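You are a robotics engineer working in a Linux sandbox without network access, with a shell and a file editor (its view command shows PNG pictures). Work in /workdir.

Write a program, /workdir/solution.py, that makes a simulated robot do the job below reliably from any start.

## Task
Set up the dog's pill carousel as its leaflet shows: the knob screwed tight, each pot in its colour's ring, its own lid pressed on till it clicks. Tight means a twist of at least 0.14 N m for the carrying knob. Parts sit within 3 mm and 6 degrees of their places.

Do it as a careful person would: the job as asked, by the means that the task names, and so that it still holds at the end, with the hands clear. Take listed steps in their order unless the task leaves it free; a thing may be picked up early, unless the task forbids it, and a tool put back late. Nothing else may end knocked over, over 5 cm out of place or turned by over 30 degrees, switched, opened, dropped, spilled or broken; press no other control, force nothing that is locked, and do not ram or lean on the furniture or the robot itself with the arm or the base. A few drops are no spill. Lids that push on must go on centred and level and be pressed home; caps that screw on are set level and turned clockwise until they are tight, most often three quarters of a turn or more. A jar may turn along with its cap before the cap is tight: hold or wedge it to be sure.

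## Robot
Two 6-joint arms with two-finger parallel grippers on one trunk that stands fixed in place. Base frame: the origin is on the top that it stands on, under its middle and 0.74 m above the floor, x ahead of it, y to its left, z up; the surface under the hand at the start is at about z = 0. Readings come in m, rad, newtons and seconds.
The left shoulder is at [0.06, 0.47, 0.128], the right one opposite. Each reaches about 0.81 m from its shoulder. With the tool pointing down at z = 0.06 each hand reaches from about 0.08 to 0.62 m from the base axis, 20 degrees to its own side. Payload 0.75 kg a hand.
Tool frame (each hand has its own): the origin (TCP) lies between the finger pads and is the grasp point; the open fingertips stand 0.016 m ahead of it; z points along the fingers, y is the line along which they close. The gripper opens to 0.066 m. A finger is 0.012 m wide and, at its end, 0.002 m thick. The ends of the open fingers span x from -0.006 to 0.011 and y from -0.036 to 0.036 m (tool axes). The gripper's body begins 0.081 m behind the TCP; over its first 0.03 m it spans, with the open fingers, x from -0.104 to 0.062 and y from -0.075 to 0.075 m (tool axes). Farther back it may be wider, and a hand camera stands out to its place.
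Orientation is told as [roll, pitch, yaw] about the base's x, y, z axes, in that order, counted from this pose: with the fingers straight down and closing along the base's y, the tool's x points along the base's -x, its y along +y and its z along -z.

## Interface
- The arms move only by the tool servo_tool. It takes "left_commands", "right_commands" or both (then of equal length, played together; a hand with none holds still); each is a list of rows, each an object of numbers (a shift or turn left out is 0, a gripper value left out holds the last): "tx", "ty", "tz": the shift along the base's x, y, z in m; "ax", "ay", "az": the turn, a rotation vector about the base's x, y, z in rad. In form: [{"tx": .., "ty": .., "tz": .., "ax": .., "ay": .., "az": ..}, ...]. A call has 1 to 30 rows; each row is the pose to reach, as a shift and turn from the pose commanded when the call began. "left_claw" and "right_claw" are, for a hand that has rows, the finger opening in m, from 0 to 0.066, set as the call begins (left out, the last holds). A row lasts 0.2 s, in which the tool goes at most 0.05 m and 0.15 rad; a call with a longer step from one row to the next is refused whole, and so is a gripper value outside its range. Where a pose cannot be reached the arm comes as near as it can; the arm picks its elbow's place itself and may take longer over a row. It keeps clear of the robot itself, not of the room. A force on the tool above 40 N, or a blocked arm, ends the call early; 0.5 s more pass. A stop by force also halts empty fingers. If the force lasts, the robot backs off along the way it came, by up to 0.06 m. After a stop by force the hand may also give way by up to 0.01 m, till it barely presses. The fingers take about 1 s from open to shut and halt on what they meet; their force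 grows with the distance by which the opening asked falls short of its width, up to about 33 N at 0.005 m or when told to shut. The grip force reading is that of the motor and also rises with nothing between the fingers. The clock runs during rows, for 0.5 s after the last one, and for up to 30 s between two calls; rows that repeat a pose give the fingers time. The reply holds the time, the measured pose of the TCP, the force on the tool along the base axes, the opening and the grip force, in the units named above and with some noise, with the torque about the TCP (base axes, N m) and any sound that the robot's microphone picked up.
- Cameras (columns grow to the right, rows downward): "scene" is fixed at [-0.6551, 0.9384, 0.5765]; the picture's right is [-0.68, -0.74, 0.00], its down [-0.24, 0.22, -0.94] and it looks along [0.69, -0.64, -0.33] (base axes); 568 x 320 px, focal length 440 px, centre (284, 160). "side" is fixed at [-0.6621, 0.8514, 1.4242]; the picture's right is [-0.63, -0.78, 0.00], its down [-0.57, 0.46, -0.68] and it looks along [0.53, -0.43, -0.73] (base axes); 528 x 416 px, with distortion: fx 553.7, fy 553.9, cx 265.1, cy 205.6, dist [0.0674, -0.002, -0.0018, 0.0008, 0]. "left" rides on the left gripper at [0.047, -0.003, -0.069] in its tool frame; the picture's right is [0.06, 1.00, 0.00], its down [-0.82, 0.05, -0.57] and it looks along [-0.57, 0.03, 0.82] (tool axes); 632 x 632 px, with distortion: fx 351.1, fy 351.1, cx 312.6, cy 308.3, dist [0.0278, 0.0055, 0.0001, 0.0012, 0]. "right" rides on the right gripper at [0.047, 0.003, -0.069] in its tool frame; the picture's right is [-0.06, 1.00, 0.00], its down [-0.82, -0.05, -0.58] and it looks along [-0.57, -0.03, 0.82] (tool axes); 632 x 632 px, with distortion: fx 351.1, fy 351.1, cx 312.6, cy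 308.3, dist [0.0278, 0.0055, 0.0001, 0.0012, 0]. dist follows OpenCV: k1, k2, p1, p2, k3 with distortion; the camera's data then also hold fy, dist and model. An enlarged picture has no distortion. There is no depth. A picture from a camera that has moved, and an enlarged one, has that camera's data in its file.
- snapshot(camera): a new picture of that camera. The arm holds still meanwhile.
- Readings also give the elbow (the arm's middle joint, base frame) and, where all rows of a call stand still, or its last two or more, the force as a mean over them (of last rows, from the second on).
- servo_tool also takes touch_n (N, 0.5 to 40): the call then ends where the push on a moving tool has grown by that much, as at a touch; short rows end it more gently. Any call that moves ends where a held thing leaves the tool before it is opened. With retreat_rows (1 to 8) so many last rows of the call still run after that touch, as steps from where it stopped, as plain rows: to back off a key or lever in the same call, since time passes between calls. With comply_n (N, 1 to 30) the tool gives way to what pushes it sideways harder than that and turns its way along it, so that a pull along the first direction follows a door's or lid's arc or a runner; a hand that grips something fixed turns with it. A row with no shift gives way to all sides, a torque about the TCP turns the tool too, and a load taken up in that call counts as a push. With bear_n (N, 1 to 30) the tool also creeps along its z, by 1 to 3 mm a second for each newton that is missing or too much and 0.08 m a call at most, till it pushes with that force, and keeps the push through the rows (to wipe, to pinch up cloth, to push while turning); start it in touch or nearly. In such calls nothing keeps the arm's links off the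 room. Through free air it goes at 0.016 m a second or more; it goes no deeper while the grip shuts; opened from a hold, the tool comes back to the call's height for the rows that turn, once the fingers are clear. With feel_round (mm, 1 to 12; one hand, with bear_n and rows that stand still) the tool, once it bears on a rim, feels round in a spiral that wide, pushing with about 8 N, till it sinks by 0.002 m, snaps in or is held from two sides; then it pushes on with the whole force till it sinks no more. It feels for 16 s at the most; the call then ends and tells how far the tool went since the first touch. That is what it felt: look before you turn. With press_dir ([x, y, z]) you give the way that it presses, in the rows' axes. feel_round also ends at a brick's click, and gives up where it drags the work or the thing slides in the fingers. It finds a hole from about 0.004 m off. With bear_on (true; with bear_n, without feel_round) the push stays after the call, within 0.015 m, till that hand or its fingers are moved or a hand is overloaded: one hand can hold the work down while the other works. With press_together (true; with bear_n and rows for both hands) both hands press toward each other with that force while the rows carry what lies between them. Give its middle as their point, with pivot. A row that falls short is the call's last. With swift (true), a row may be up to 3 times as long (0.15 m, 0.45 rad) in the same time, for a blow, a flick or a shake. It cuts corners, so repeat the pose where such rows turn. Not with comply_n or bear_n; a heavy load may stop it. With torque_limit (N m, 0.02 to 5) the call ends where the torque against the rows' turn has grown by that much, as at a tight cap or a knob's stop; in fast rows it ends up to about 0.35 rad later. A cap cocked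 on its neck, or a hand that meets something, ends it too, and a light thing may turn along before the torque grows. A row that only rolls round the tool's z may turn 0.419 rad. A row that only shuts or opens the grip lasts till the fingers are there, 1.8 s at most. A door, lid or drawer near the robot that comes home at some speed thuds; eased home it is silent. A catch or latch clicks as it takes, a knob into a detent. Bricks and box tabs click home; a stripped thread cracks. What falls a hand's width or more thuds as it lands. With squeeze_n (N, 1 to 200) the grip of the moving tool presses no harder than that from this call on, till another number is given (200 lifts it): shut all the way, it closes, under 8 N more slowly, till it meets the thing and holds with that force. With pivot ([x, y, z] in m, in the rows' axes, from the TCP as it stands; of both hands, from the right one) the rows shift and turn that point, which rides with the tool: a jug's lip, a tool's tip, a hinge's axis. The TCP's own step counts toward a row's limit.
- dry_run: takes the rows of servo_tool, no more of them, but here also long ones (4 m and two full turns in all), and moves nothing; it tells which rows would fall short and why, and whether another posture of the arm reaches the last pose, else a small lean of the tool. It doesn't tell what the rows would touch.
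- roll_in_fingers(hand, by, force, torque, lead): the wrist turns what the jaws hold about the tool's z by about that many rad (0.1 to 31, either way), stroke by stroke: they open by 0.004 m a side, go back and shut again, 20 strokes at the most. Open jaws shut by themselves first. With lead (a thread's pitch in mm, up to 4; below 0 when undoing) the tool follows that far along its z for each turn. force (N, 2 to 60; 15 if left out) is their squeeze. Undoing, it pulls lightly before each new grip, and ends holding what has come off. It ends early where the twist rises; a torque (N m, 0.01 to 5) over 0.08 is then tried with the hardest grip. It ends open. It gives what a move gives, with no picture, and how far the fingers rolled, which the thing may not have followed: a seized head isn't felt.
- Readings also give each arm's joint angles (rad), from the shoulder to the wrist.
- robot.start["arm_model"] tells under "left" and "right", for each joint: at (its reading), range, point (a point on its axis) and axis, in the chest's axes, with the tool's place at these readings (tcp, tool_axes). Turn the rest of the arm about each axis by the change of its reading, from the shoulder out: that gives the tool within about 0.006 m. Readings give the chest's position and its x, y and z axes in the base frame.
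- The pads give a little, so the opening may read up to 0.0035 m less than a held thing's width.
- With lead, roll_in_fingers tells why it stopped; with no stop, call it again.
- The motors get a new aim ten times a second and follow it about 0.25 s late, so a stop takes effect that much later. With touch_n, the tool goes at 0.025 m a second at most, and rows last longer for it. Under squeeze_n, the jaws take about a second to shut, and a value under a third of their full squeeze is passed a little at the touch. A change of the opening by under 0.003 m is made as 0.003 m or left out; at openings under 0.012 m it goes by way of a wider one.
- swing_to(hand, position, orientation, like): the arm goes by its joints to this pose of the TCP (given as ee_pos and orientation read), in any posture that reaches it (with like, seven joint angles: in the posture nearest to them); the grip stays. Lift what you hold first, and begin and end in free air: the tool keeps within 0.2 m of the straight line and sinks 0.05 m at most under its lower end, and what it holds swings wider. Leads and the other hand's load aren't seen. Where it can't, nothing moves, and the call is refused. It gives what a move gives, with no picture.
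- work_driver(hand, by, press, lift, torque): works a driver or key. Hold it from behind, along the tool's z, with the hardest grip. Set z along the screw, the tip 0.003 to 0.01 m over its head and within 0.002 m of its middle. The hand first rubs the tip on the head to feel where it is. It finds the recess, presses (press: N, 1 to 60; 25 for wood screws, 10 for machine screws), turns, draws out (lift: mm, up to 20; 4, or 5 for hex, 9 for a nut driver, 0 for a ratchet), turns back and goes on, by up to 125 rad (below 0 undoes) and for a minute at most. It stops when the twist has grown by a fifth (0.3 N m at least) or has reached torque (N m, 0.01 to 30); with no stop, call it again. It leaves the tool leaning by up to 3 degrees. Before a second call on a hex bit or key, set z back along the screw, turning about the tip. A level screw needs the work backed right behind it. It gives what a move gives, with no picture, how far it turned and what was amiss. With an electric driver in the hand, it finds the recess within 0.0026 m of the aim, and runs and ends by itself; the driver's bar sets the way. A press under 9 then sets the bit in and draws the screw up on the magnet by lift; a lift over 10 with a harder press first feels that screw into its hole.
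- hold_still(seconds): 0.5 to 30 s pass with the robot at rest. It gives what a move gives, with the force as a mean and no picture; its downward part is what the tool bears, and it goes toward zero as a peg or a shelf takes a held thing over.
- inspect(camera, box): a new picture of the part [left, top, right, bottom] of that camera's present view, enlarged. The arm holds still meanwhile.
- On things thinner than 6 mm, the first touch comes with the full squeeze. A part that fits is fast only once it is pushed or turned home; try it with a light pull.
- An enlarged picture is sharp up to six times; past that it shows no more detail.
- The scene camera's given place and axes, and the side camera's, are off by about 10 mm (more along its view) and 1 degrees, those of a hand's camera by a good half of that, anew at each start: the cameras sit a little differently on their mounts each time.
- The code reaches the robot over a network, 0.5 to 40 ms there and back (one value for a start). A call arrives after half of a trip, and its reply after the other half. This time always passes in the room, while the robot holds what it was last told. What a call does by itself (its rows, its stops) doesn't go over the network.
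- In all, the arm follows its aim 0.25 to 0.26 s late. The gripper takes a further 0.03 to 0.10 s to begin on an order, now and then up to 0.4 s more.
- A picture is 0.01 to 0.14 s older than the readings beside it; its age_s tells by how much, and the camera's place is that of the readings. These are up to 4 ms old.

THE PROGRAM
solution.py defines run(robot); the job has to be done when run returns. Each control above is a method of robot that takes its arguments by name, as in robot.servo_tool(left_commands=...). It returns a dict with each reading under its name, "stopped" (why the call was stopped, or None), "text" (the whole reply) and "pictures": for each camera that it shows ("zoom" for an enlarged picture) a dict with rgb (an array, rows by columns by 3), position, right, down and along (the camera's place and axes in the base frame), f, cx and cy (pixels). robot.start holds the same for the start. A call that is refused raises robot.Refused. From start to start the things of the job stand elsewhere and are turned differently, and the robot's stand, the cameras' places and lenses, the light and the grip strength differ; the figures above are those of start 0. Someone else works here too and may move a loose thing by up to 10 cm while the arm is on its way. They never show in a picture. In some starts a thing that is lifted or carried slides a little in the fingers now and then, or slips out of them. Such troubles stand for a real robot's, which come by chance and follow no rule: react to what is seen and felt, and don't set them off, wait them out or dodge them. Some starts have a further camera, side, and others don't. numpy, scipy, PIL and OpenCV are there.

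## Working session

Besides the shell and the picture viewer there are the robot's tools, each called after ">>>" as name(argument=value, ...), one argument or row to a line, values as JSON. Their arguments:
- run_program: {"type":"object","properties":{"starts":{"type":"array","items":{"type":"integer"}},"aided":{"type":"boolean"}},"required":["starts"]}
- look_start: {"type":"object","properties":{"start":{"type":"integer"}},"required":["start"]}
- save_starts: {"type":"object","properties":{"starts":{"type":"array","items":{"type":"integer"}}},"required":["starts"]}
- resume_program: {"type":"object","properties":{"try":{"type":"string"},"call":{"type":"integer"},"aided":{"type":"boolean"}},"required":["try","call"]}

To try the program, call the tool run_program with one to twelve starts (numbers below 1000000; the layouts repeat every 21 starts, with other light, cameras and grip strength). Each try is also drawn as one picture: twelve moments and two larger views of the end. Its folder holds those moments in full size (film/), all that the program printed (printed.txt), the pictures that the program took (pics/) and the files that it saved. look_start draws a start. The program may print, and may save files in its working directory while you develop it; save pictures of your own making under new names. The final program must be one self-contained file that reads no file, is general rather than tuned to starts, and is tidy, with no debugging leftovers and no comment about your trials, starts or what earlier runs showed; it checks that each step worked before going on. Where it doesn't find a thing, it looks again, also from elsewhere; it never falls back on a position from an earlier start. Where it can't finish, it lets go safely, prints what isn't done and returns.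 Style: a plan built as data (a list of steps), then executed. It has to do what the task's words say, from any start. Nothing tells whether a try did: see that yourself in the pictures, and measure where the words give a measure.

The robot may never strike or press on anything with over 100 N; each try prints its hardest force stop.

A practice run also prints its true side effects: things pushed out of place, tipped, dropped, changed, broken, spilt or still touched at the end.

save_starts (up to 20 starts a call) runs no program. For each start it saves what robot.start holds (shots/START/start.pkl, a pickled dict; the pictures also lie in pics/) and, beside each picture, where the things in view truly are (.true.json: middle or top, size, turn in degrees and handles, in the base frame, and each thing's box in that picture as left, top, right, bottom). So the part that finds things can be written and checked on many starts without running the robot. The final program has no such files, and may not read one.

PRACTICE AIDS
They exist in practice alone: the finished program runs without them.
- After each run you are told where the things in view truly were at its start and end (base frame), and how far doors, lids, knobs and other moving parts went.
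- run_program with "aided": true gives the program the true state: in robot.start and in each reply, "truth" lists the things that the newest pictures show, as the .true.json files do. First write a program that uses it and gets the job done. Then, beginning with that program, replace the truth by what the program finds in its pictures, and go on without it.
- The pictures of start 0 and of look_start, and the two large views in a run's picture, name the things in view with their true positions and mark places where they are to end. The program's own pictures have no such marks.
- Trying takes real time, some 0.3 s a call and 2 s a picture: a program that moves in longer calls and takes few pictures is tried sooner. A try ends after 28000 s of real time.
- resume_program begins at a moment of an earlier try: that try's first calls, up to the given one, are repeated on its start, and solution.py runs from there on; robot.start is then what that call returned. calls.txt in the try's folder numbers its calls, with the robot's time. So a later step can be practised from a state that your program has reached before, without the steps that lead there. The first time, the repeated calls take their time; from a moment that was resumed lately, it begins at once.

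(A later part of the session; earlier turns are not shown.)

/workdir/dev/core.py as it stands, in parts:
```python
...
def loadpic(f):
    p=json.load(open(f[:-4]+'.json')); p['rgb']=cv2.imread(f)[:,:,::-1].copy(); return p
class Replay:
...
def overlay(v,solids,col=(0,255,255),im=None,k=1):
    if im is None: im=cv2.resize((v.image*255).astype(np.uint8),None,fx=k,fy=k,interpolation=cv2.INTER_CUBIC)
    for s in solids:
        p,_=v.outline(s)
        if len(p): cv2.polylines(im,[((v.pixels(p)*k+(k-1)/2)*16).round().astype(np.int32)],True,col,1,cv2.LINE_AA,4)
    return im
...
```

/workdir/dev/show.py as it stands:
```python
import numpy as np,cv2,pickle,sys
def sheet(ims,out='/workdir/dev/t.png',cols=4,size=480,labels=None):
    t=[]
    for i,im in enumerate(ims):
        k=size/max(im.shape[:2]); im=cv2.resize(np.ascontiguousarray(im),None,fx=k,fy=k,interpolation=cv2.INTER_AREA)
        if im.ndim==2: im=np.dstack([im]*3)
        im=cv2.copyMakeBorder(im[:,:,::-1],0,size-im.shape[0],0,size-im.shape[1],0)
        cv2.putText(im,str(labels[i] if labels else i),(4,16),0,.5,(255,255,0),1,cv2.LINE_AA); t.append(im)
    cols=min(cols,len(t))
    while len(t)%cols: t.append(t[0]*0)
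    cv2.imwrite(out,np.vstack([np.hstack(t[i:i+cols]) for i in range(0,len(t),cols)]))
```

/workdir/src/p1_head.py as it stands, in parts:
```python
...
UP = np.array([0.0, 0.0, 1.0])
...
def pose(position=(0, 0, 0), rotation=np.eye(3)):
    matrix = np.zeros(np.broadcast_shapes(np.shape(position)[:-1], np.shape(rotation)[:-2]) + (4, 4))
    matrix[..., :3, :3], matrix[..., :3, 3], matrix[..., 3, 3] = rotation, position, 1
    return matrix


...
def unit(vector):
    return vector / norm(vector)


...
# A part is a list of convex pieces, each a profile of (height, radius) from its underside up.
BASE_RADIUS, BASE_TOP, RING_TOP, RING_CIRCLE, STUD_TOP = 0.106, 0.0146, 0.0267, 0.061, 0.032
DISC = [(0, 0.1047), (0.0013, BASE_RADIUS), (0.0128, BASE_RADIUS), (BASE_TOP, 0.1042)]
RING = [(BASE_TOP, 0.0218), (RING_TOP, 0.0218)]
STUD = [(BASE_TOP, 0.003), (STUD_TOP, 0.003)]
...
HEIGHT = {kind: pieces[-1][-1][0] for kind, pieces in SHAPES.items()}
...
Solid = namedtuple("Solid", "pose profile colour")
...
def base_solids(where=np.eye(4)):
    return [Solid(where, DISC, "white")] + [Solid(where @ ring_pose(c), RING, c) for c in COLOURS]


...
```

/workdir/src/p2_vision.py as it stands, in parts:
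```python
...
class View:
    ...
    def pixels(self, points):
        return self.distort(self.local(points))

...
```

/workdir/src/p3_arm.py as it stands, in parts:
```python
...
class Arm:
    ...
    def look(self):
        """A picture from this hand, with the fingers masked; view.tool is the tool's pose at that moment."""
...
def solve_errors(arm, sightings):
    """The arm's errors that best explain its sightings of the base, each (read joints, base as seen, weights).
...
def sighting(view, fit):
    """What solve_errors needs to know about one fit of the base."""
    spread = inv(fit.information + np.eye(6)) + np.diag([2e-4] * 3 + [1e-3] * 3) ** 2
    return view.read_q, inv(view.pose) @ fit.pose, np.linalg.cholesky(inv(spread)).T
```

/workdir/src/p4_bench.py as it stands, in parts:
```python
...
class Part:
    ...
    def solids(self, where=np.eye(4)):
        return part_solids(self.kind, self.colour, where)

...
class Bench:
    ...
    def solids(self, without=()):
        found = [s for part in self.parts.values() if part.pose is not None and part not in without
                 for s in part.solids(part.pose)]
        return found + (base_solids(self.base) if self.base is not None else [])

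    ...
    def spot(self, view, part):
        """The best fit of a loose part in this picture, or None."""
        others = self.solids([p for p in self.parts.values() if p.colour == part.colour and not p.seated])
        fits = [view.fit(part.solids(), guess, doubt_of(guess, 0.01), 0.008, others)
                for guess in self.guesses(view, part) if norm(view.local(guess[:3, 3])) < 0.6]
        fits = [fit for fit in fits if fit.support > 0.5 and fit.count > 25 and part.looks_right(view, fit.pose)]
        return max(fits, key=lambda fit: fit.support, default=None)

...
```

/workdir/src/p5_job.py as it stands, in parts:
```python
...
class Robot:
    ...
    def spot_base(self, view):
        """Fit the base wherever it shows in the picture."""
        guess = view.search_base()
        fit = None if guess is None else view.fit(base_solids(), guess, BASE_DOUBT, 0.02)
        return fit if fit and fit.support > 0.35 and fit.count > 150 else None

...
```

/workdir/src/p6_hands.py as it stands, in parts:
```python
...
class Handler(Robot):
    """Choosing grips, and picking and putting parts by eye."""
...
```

```bash
cd /workdir; cat runs/012_start0/out.txt | cut -c1-900
```

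```text
  route 9 0.0010878010081955547 [0.02669099 0.026     ] [[0.64, 0.03, 1.4, 0.0, 1.75, 0.64], [0.0, -0.16, 1.7, 0.0, 1.6, 0.0]]
  route 12 0.002 [-0.00403598  0.02805497] [[-0.0, 0.15, 1.3, -0.0, 1.73, -0.01], [0.3, -0.13, 1.6, -0.0, 1.97, -0.0]]
  route 39 0.0011420015722945626 [0.02781429 0.02140403] [[0.3, -0.12, 1.6, -0.0, 1.97, -0.0], [-0.35, 0.09, 1.26, 0.0, 1.89, 0.0]]
  route 13 0.0008393730564461126 [0.02111774 0.0326307 ] [[-0.35, 0.1, 1.26, 0.0, 1.89, 0.0], [-0.95, 0.28, 1.1, -0.0, 1.86, -0.0]]
  route 25 0.00040509491805439113 [0.05284021 0.027     ] [[-0.96, 0.91, 0.93, -0.83, 1.07, -1.68], [0.0, -0.16, 1.7, 0.0, 1.6, 0.0]]
agree [-0.00591502 -0.0026645 ] 1.1871184184796713
  route 85 -0.0003623019797898107 [0.15515336 0.02240403] [[-0.3, -0.13, 1.61, -0.0, 1.96, -0.0], [0.35, 0.09, 1.26, -0.0, 1.89, -0.0]]
[ 0.2502 -0.1506  0.    ] [('the red pot', [0.231, 0.285, 0.017]), ('the orange pot', [0.26, 0.201, 0.017]), ('the yellow pot', [0.03, 0.222, 0.017]), ('the green pot', [0.402, -0.098, 0.017]), ('the blue pot', [0.256, 0.045, 0.017]), ('the purple pot', [0.433, -0.015, 0.017]), ('the pink pot', [0.16, 0.184, 0.017]), ('the red lid', [0.179, -0.357, 0.006]), ('the orange lid', [0.422, -0.183, 0.006]), ('the yellow lid', [0.058, -0.206, 0.006]), ('the green lid', [0.369, -0.48, 0.006]), ('the blue lid', [0.337, -0.397, 0.006]), ('the purple lid', [0.202, -0.512, 0.006]), ('the pink lid', [0.249, -0.378, 0.006]), ('the knob', [0.536, -0.395, 0.016])]
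the blue pot right 0.84 lean 0.0 lead [-2. -9. -6.  2. -2.  2.]
  refit the blue pot 0.44 133 [ 0.7 -1.3 -1.1 -1.5  1.5  0. ]
  refit the blue pot 0.91 176 [-0.   0.5 -4.2  2.1 -4.   0. ]
  at grip [-0.6 -0.1  0.1 -0.1 -0.2 -3.5]
  width 0.0343 33.0
  held the blue pot 0.99 117 [ -0.7   0.5   2.1  -0.2 -23.5   0. ] 0.0343
  held the blue pot 0.71 70 [ -0.1   0.1   0.4  -1.5 -23.1  -0. ] 0.0343
  base 0.81 618 [ 0.4  0.1  0.3  1.4 -4.6  0.2]
  miss [-2.3  5.  21. ]
  held the blue pot 0.96 51 [ 1.  -0.1 -0.9  0.  -5.  -0. ] 0.0343
  base 0.78 714 [ 0.2  0.   0.1  0.  -0.2 -1. ]
  miss [ 0.7 -0.2  6.9]
  held the blue pot 1.0 49 [ 0.3 -0.  -0.3 -0.1  0.1 -0. ] 0.0343
  base 0.79 704 [ 0.1 -0.2 -0.2  0.3 -0.2  0.6]
  miss [ 0.1 -0.7  1.1]
  held the blue pot 1.0 49 [-0.  -0.   0.1 -0.3 -2.9 -0. ] 0.0343
  base 0.8 705 [ 0.1  0.3 -0.   0.4  0.7 -0.3]
  miss [-0.2 -0.8 15.5]
  down t 249.3 p [ 199.1 -122.    58. ] F [-0.7, 0.9, 2.0] M [-0.08, 0.0, -0.02] w 0.0343 None {}
     [-0.7  2.  13.1]
  down t 250.2 p [ 199.6 -122.8   55.2] F [-0.2, -1.7, 6.2] M [0.0, 0.07, -0.01] w 0.034 None {}
     [-0.2  1.2 10.3]
  down t 251.1 p [ 201.7 -124.8   47.3] F [0.1, -0.1, 7.2] M [-0.08, -0.02, 0.0] w 0.034 None {}
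     [ 1.9 -0.8  2.4]
  down t 252.0 p [ 201.5 -124.    46.5] F [-0.5, -3.1, 10.6] M [-0.24, -0.02, 0.12] w 0.034 None {}
     [ 1.7 -0.   1.6]
  down t 252.9 p [ 200.4 -123.6   44.9] F [-0.7, -4.7, 18.4] M [-0.44, -0.01, 0.03] w 0.034 None {}
     [ 0.6  0.4 -0. ]
  down t 253.8 p [ 200.5 -123.6   44.7] F [-2.5, -9.4, 34.0] M [-0.57, 0.02, -0.01] w 0.034 None {}
     [ 0.7  0.3 -0.2]
  held the blue pot 1.0 49 [  0.2  -0.    1.   -0.2 -13.6   0. ] 0.034
  base 0.77 682 [-0.2 -0.1 -0.   0.   0.3  0.2]
  rel [-0.1  1.2  0.7] 0.01999277449657703
  reset t 254.8 p [ 200.4 -123.6   44.8] F [0.2, -0.3, 9.3] M [-0.08, -0.05, 0.05] w 0.034 None {}
the blue lid right 0.35 lean 0.0 lead [ -0. -13. -10.   2.  -0.   3.]
  refit the blue lid 0.83 131 [-0.1  0.2 -2.2 -0.   0.7 -0. ]
  refit the blue lid 0.85 177 [-0.3 -0.  -0.9 -0.  -0.6  0. ]
  at grip [-0.4  0.1 -0.1  1.3  0.3 -2.1]
  width 0.0408 32.7
  held the blue lid 0.8 128 [ -0.4   0.5   0.3   0.1 -23.4  -0. ] 0.0408
  held the blue lid 0.79 84 [ -0.2  -0.   -0.1  -1.  -29.8  -0. ] 0.0408
  base 0.85 661 [-0.   0.  -0.  -0.4 -1.  -0.9]
  miss [-0.5  1.6 14. ]
  held the blue lid 0.78 78 [  0.2   0.   -0.3  -0.9 -11.4  -0. ] 0.0408
  base 0.81 695 [0.  0.1 0.1 0.6 0.4 0.9]
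  miss [-0.   0.2  6.3]
  held the blue lid 0.82 73 [ 1.6 -0.  -1.5 -2.  31.4  0. ] 0.0408
  base 0.77 707 [ 0.1 -0.3  0.  -0.4 -0.1  0. ]
  miss [ 1.7 -0.5  0.1]
  held the blue lid 0.84 74 [ 0.2  0.  -0.1 -1.3 17.1 -0. ] 0.0408
  base 0.75 695 [ 0.2  0.1 -0.3  0.2  0.2 -0.2]
  miss [ 0.4  0.6 13.7]
  down t 281.5 p [ 198.7 -120.8   70. ] F [0.7, -0.1, 1.8] M [0.0, 0.06, 0.02] w 0.0408 None {}
     [ 1.3  2.4 10.7]
  down t 282.4 p [ 197.7 -123.4   63.6] F [0.3, 0.8, 1.9] M [-0.02, -0.01, 0.04] w 0.0408 None {}
     [ 0.3 -0.2  4.3]
  down t 283.3 p [ 198.1 -123.    59.7] F [0.9, 0.2, 3.6] M [-0.07, 0.03, 0.02] w 0.0408 None {}
     [0.7 0.2 0.4]
  down t 284.2 p [ 198.3 -122.7   59.4] F [0.4, -2.6, 11.2] M [-0.09, 0.05, 0.03] w 0.0408 None {}
     [0.9 0.5 0.1]
  down t 285.1 p [ 198.6 -122.7   57.5] F [-0.4, -3.7, 17.6] M [-0.26, 0.15, -0.04] w 0.0405 None {'heard': 'snap'}
     [ 1.2  0.4 -1.8]
  down t 286.1 p [ 198.1 -122.3   50.8] F [-1.1, -4.8, 19.4] M [-0.19, 0.11, -0.04] w 0.04 None {}
     [ 0.7  0.9 -8.5]
  held the blue lid 0.0 3 [ 0. -0.  0.  0. -0. -0.] 0.04
```

```bash
cd /workdir; python - <<'E'
import sys; sys.path.insert(0,'dev')
from show import *
import glob,os
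fs=sorted(glob.glob('runs/012_start0/pics/*.png'))[-17:]
fs=[fs[i] for i in (0,1,2,3,6,7,8,9,10,11,15,16)]
sheet([cv2.imread(f)[:,:,::-1] for f in fs],cols=4,size=480,labels=[os.path.basename(f) for f in fs])
E
```

```text
(no output)
```

View /workdir/dev/t.png

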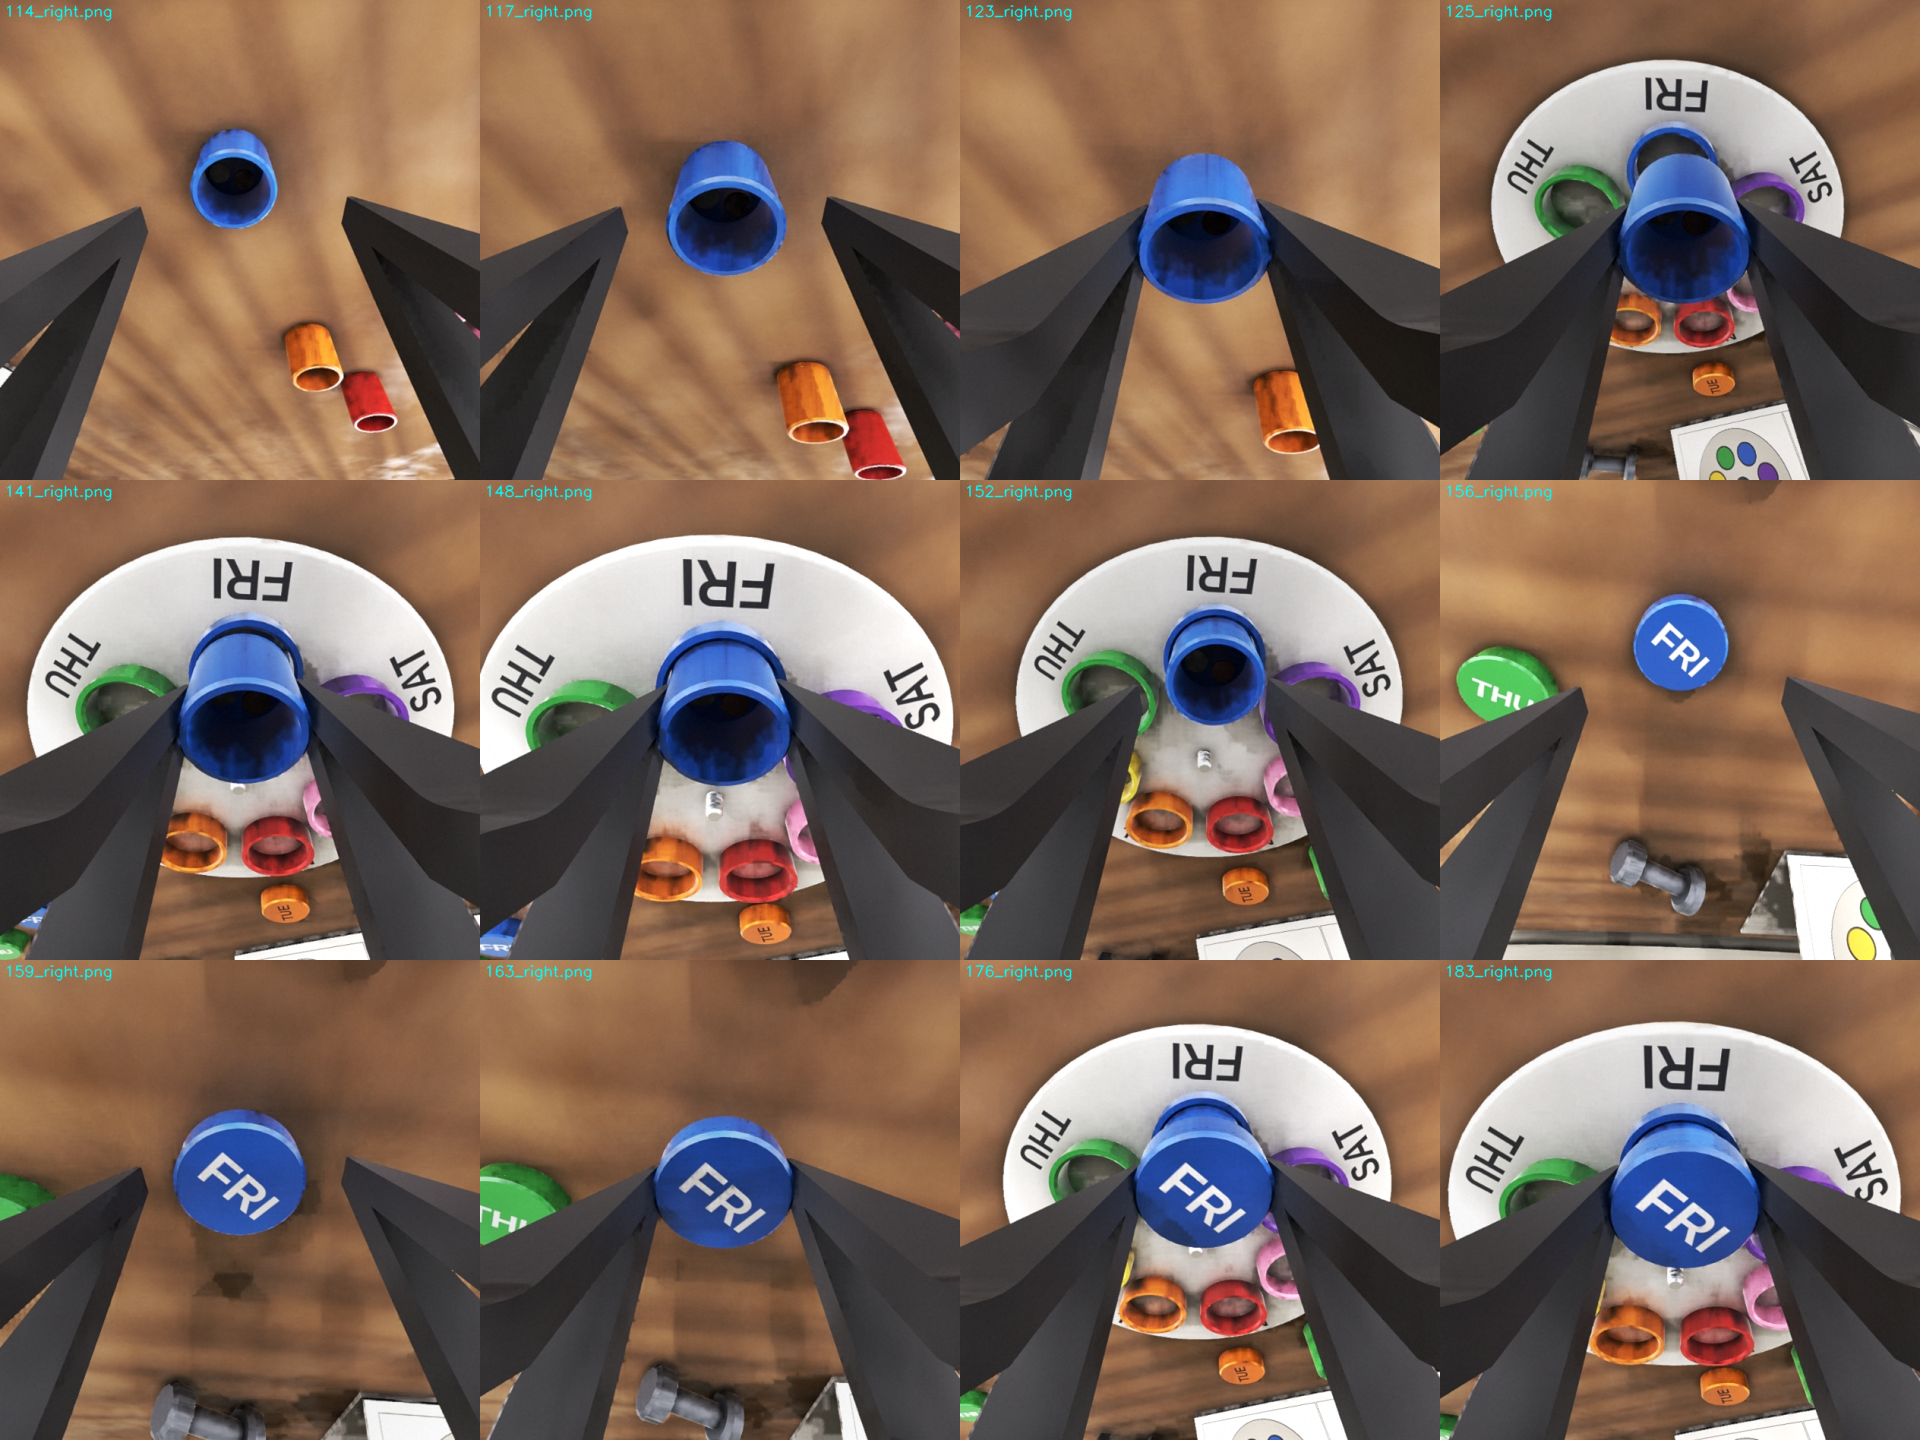

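```bash
cd /workdir; python - <<'E'
p='src/p1_head.py'; s=open(p).read()
s=s.replace("0.106, 0.0146, 0.0267, 0.061, 0.032","0.106, 0.02, 0.032, 0.061, 0.032")
s=s.replace("DISC = [(0, 0.1047), (0.0013, BASE_RADIUS), (0.0128, BASE_RADIUS), (BASE_TOP, 0.1042)]","DISC = [(0.0054, 0.1047), (0.0067, BASE_RADIUS), (0.0182, BASE_RADIUS), (BASE_TOP, 0.1042)]")
open(p,'w').write(s)
E
cat > /tmp/a.py <<'E'
import sys; sys.path.insert(0,'/workdir/dev')
from core import *
from show import sheet
d='/workdir/runs/012_start0'
r=Replay(0); R=Handler(r); A=R.arms[1]; S=[]; V=[]
fs=sorted(glob.glob(d+'/pics/*right.png'))[1:]
for f in fs[:9]:
    r.pic=loadpic(f); v=A.look(); fit=R.spot_base(v); S.append(sighting(v,fit)); V.append((v,fit))
A.errors,base,m=solve_errors(A,S); A.calibrated=True; print(m,base[:3,3],A.errors.round(4)); R.bench.base=base
pickle.dump((A.errors,base),open('/tmp/e.pkl','wb'))
def crop(v,solids,c,half,k=5):
    im=overlay(v,solids,k=k); u=(v.pixels(np.array([c]))[0]*k).astype(int); h=half*k
    im=cv2.copyMakeBorder(im,h,h,h,h,0); return im[u[1]:u[1]+2*h,u[0]:u[0]+2*h]
ims=[]
for n,kind,w in((114,'pot',.066),(117,'pot',.066),(156,'lid',.066),(159,'lid',.066)):
    r.pic=loadpic(f'{d}/pics/{n}_right.png'); v=A.look(); part=R.bench.parts[kind,'blue']; fit=R.bench.spot(v,part)
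    f2=v.fit(part.solids(),fit.pose,[.01,.01,.01,.001,.001,1e-4],.002); print(n,fit.support,f2.support,(fit.pose[:3,3]*1000).round(1),(f2.pose[:3,3]*1000).round(1))
    ims.append(crop(v,part.solids(f2.pose),f2.pose[:3,3]+UP*HEIGHT[kind]*.7,100 if n in(117,159) else 75))
r.pic=loadpic(f'{d}/pics/148_right.png'); v=A.look(); fit=v.fit(base_solids(),base,BASE_DOUBT,.005)
ims.append(crop(v,[Solid(fit.pose,STUD,None)],fit.pose[:3,3]+UP*.025,30))
# lowest view of the base
v,fit=max(V,key=lambda t:t[0].pose[2,2]-t[0].pose[2,3]); near=fit.pose[:3,3]+unit((v.pose[:3,3]-fit.pose[:3,3])*[1,1,0])*.1
ims.append(crop(v,base_solids(fit.pose)+[Solid(fit.pose,[(0,.1),(0.0001,.1)],None)],near,100))
sheet(ims,cols=3,size=600)
E
python /tmp/a.py
```

```text
Traceback (most recent call last):
  File "/tmp/a.py", line 8, in <module>
    r.pic=loadpic(f); v=A.look(); fit=R.spot_base(v); S.append(sighting(v,fit)); V.append((v,fit))
                                                               ~~~~~~~~^^^^^^^
  File "/workdir/src/p3_arm.py", line 233, in sighting
    spread = inv(fit.information + np.eye(6)) + np.diag([2e-4] * 3 + [1e-3] * 3) ** 2
                 ^^^^^^^^^^^^^^^
AttributeError: 'NoneType' object has no attribute 'information'
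```

View /workdir/dev/t.png

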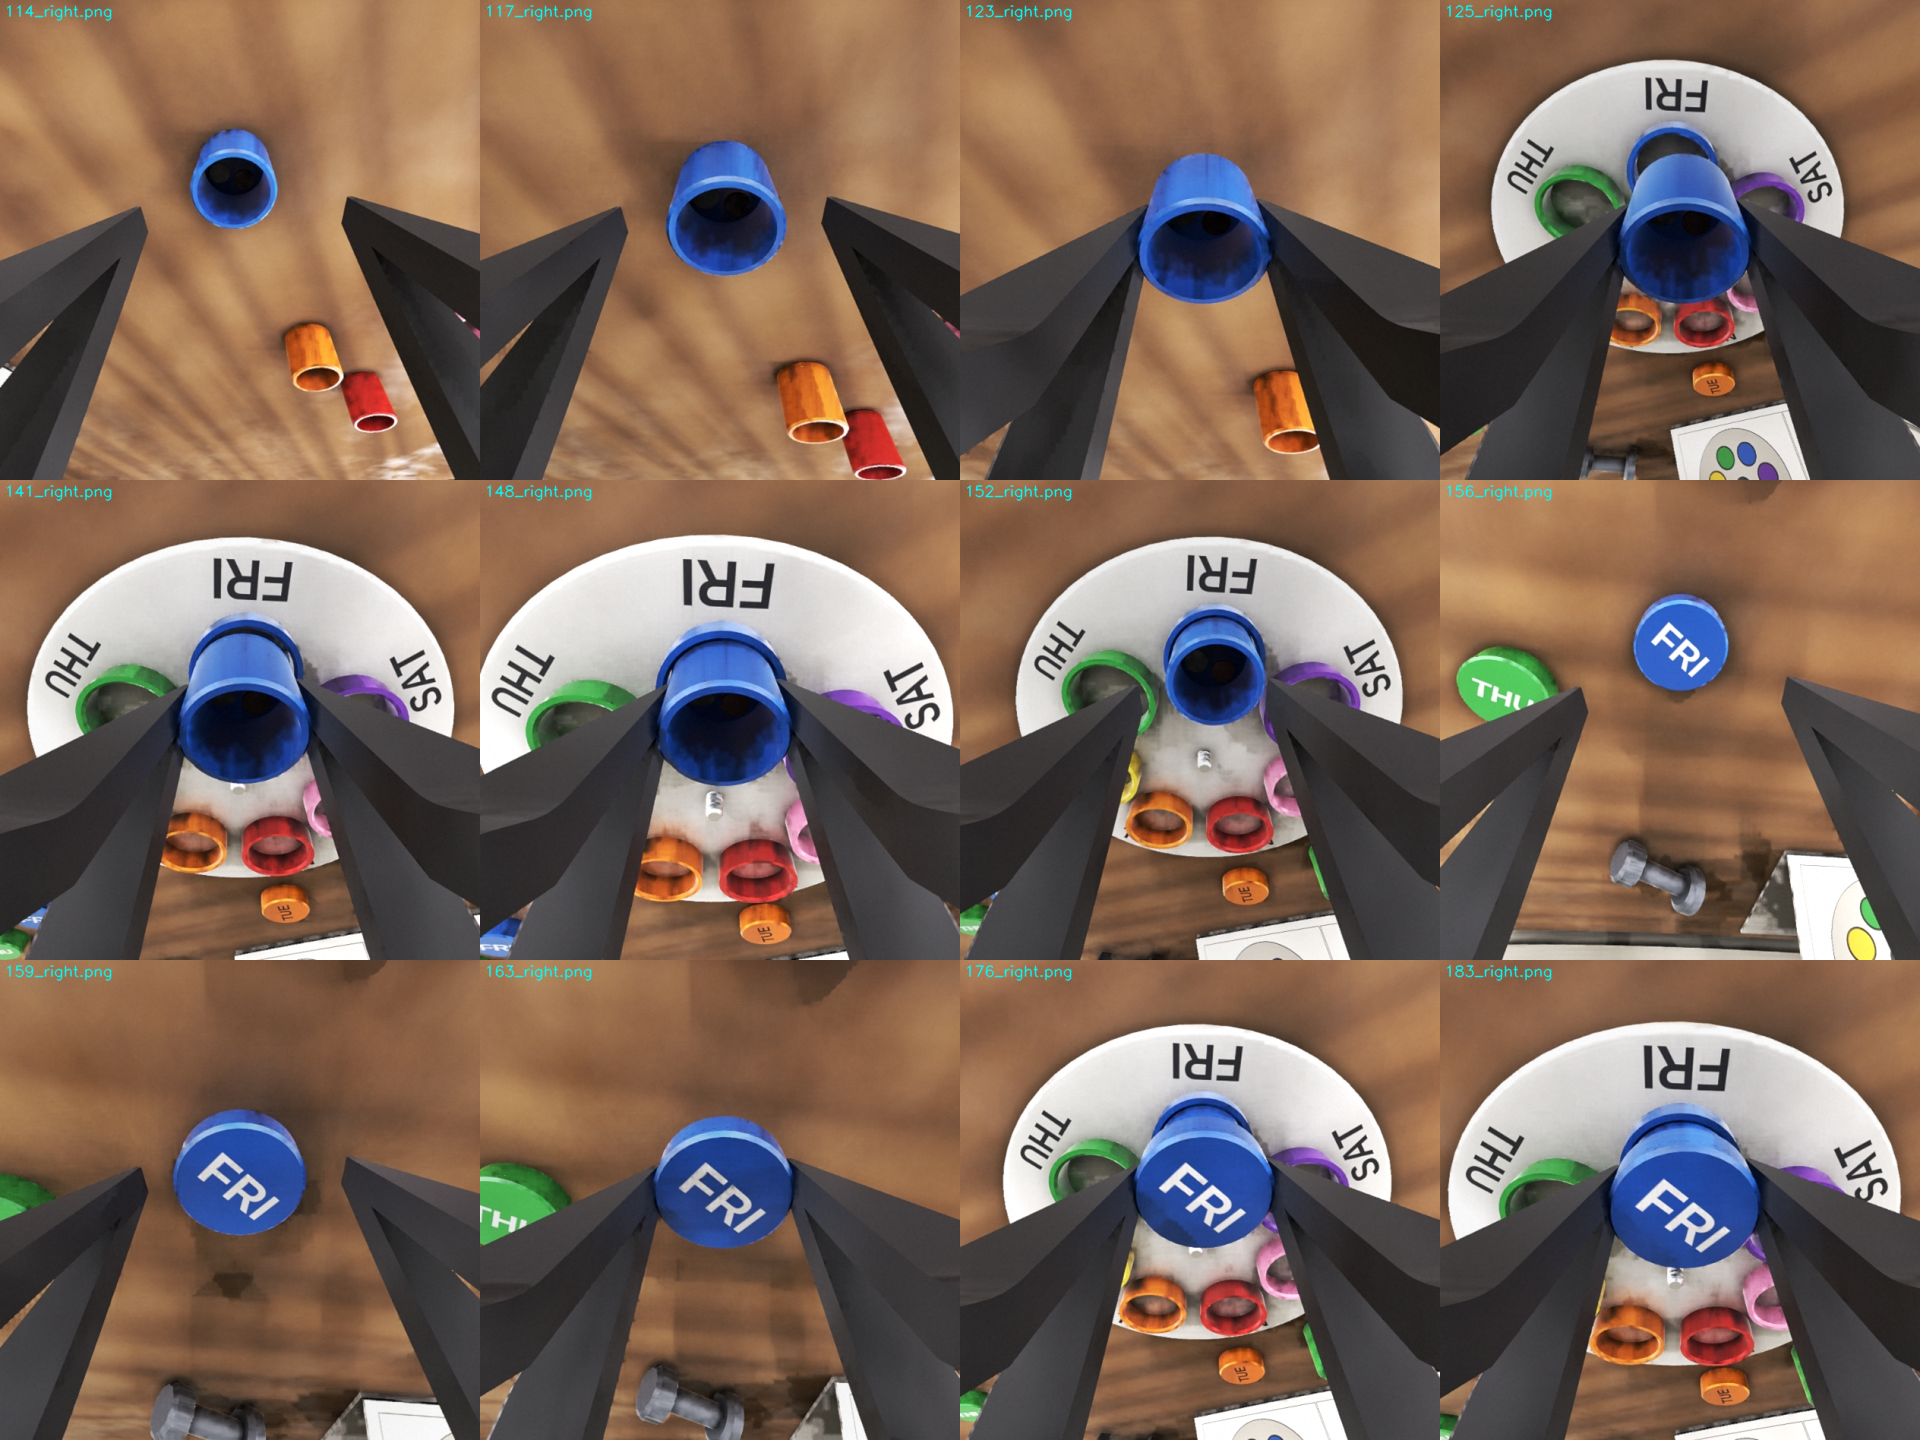

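```bash
cd /workdir; sed -i 's/for f in fs\[:9\]:/for f in fs[:12]:/; s/fit=R.spot_base(v); S.append(sighting(v,fit)); V.append((v,fit))/fit=R.spot_base(v)\n    if fit: S.append(sighting(v,fit)); V.append((v,fit))/' /tmp/a.py; python /tmp/a.py
```

```text
0.7402595242675443 [ 0.249178   -0.15012296 -0.        ] [-0.     -0.0099  0.0144  0.0078 -0.0101 -0.0237 -0.0014 -0.0055  0.0053  0.0069 -0.0024 -0.0025 -0.0019 -0.0006 -0.0004]
114 0.8359375 0.8203125 [255.5  45.4   0.1] [255.5  45.4   0.1]
117 0.9204545454545454 0.9204545454545454 [255.3  45.4   0.1] [255.3  45.4   0.1]
156 0.9076923076923077 0.9083969465648855 [ 337.7 -395.6    1.7] [ 337.6 -395.6    2. ]
159 0.8361581920903954 0.8361581920903954 [ 337.4 -395.6    1.3] [ 337.4 -395.6    1.3]Traceback (most recent call last):
  File "/tmp/a.py", line 25, in <module>
    sheet(ims,cols=3,size=600)
    ~~~~~^^^^^^^^^^^^^^^^^^^^^
  File "/workdir/dev/show.py", line 5, in sheet
    k=size/max(im.shape[:2]); im=cv2.resize(np.ascontiguousarray(im),None,fx=k,fy=k,interpolation=cv2.INTER_AREA)
                                 ~~~~~~~~~~^^^^^^^^^^^^^^^^^^^^^^^^^^^^^^^^^^^^^^^^^^^^^^^^^^^^^^^^^^^^^^^^^^^^^^
cv2.error: OpenCV(4.12.0) /io/opencv/modules/imgproc/src/resize.cpp:4208: error: (-215:Assertion failed) !ssize.empty() in function 'resize'
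```

```bash
cd /workdir; sed -i 's/^v,fit=max(V,key=.*; near=/v,fit=max([t for t in V if t[1].count>500],key=lambda t:norm((t[0].pose-t[1].pose)[:2,3])\/t[0].pose[2,3]); near=/; s/^sheet(ims/ims=[i for i in ims if i.size]; sheet(ims/' /tmp/a.py; python /tmp/a.py >/dev/null && echo ok
```

```text
ok
```

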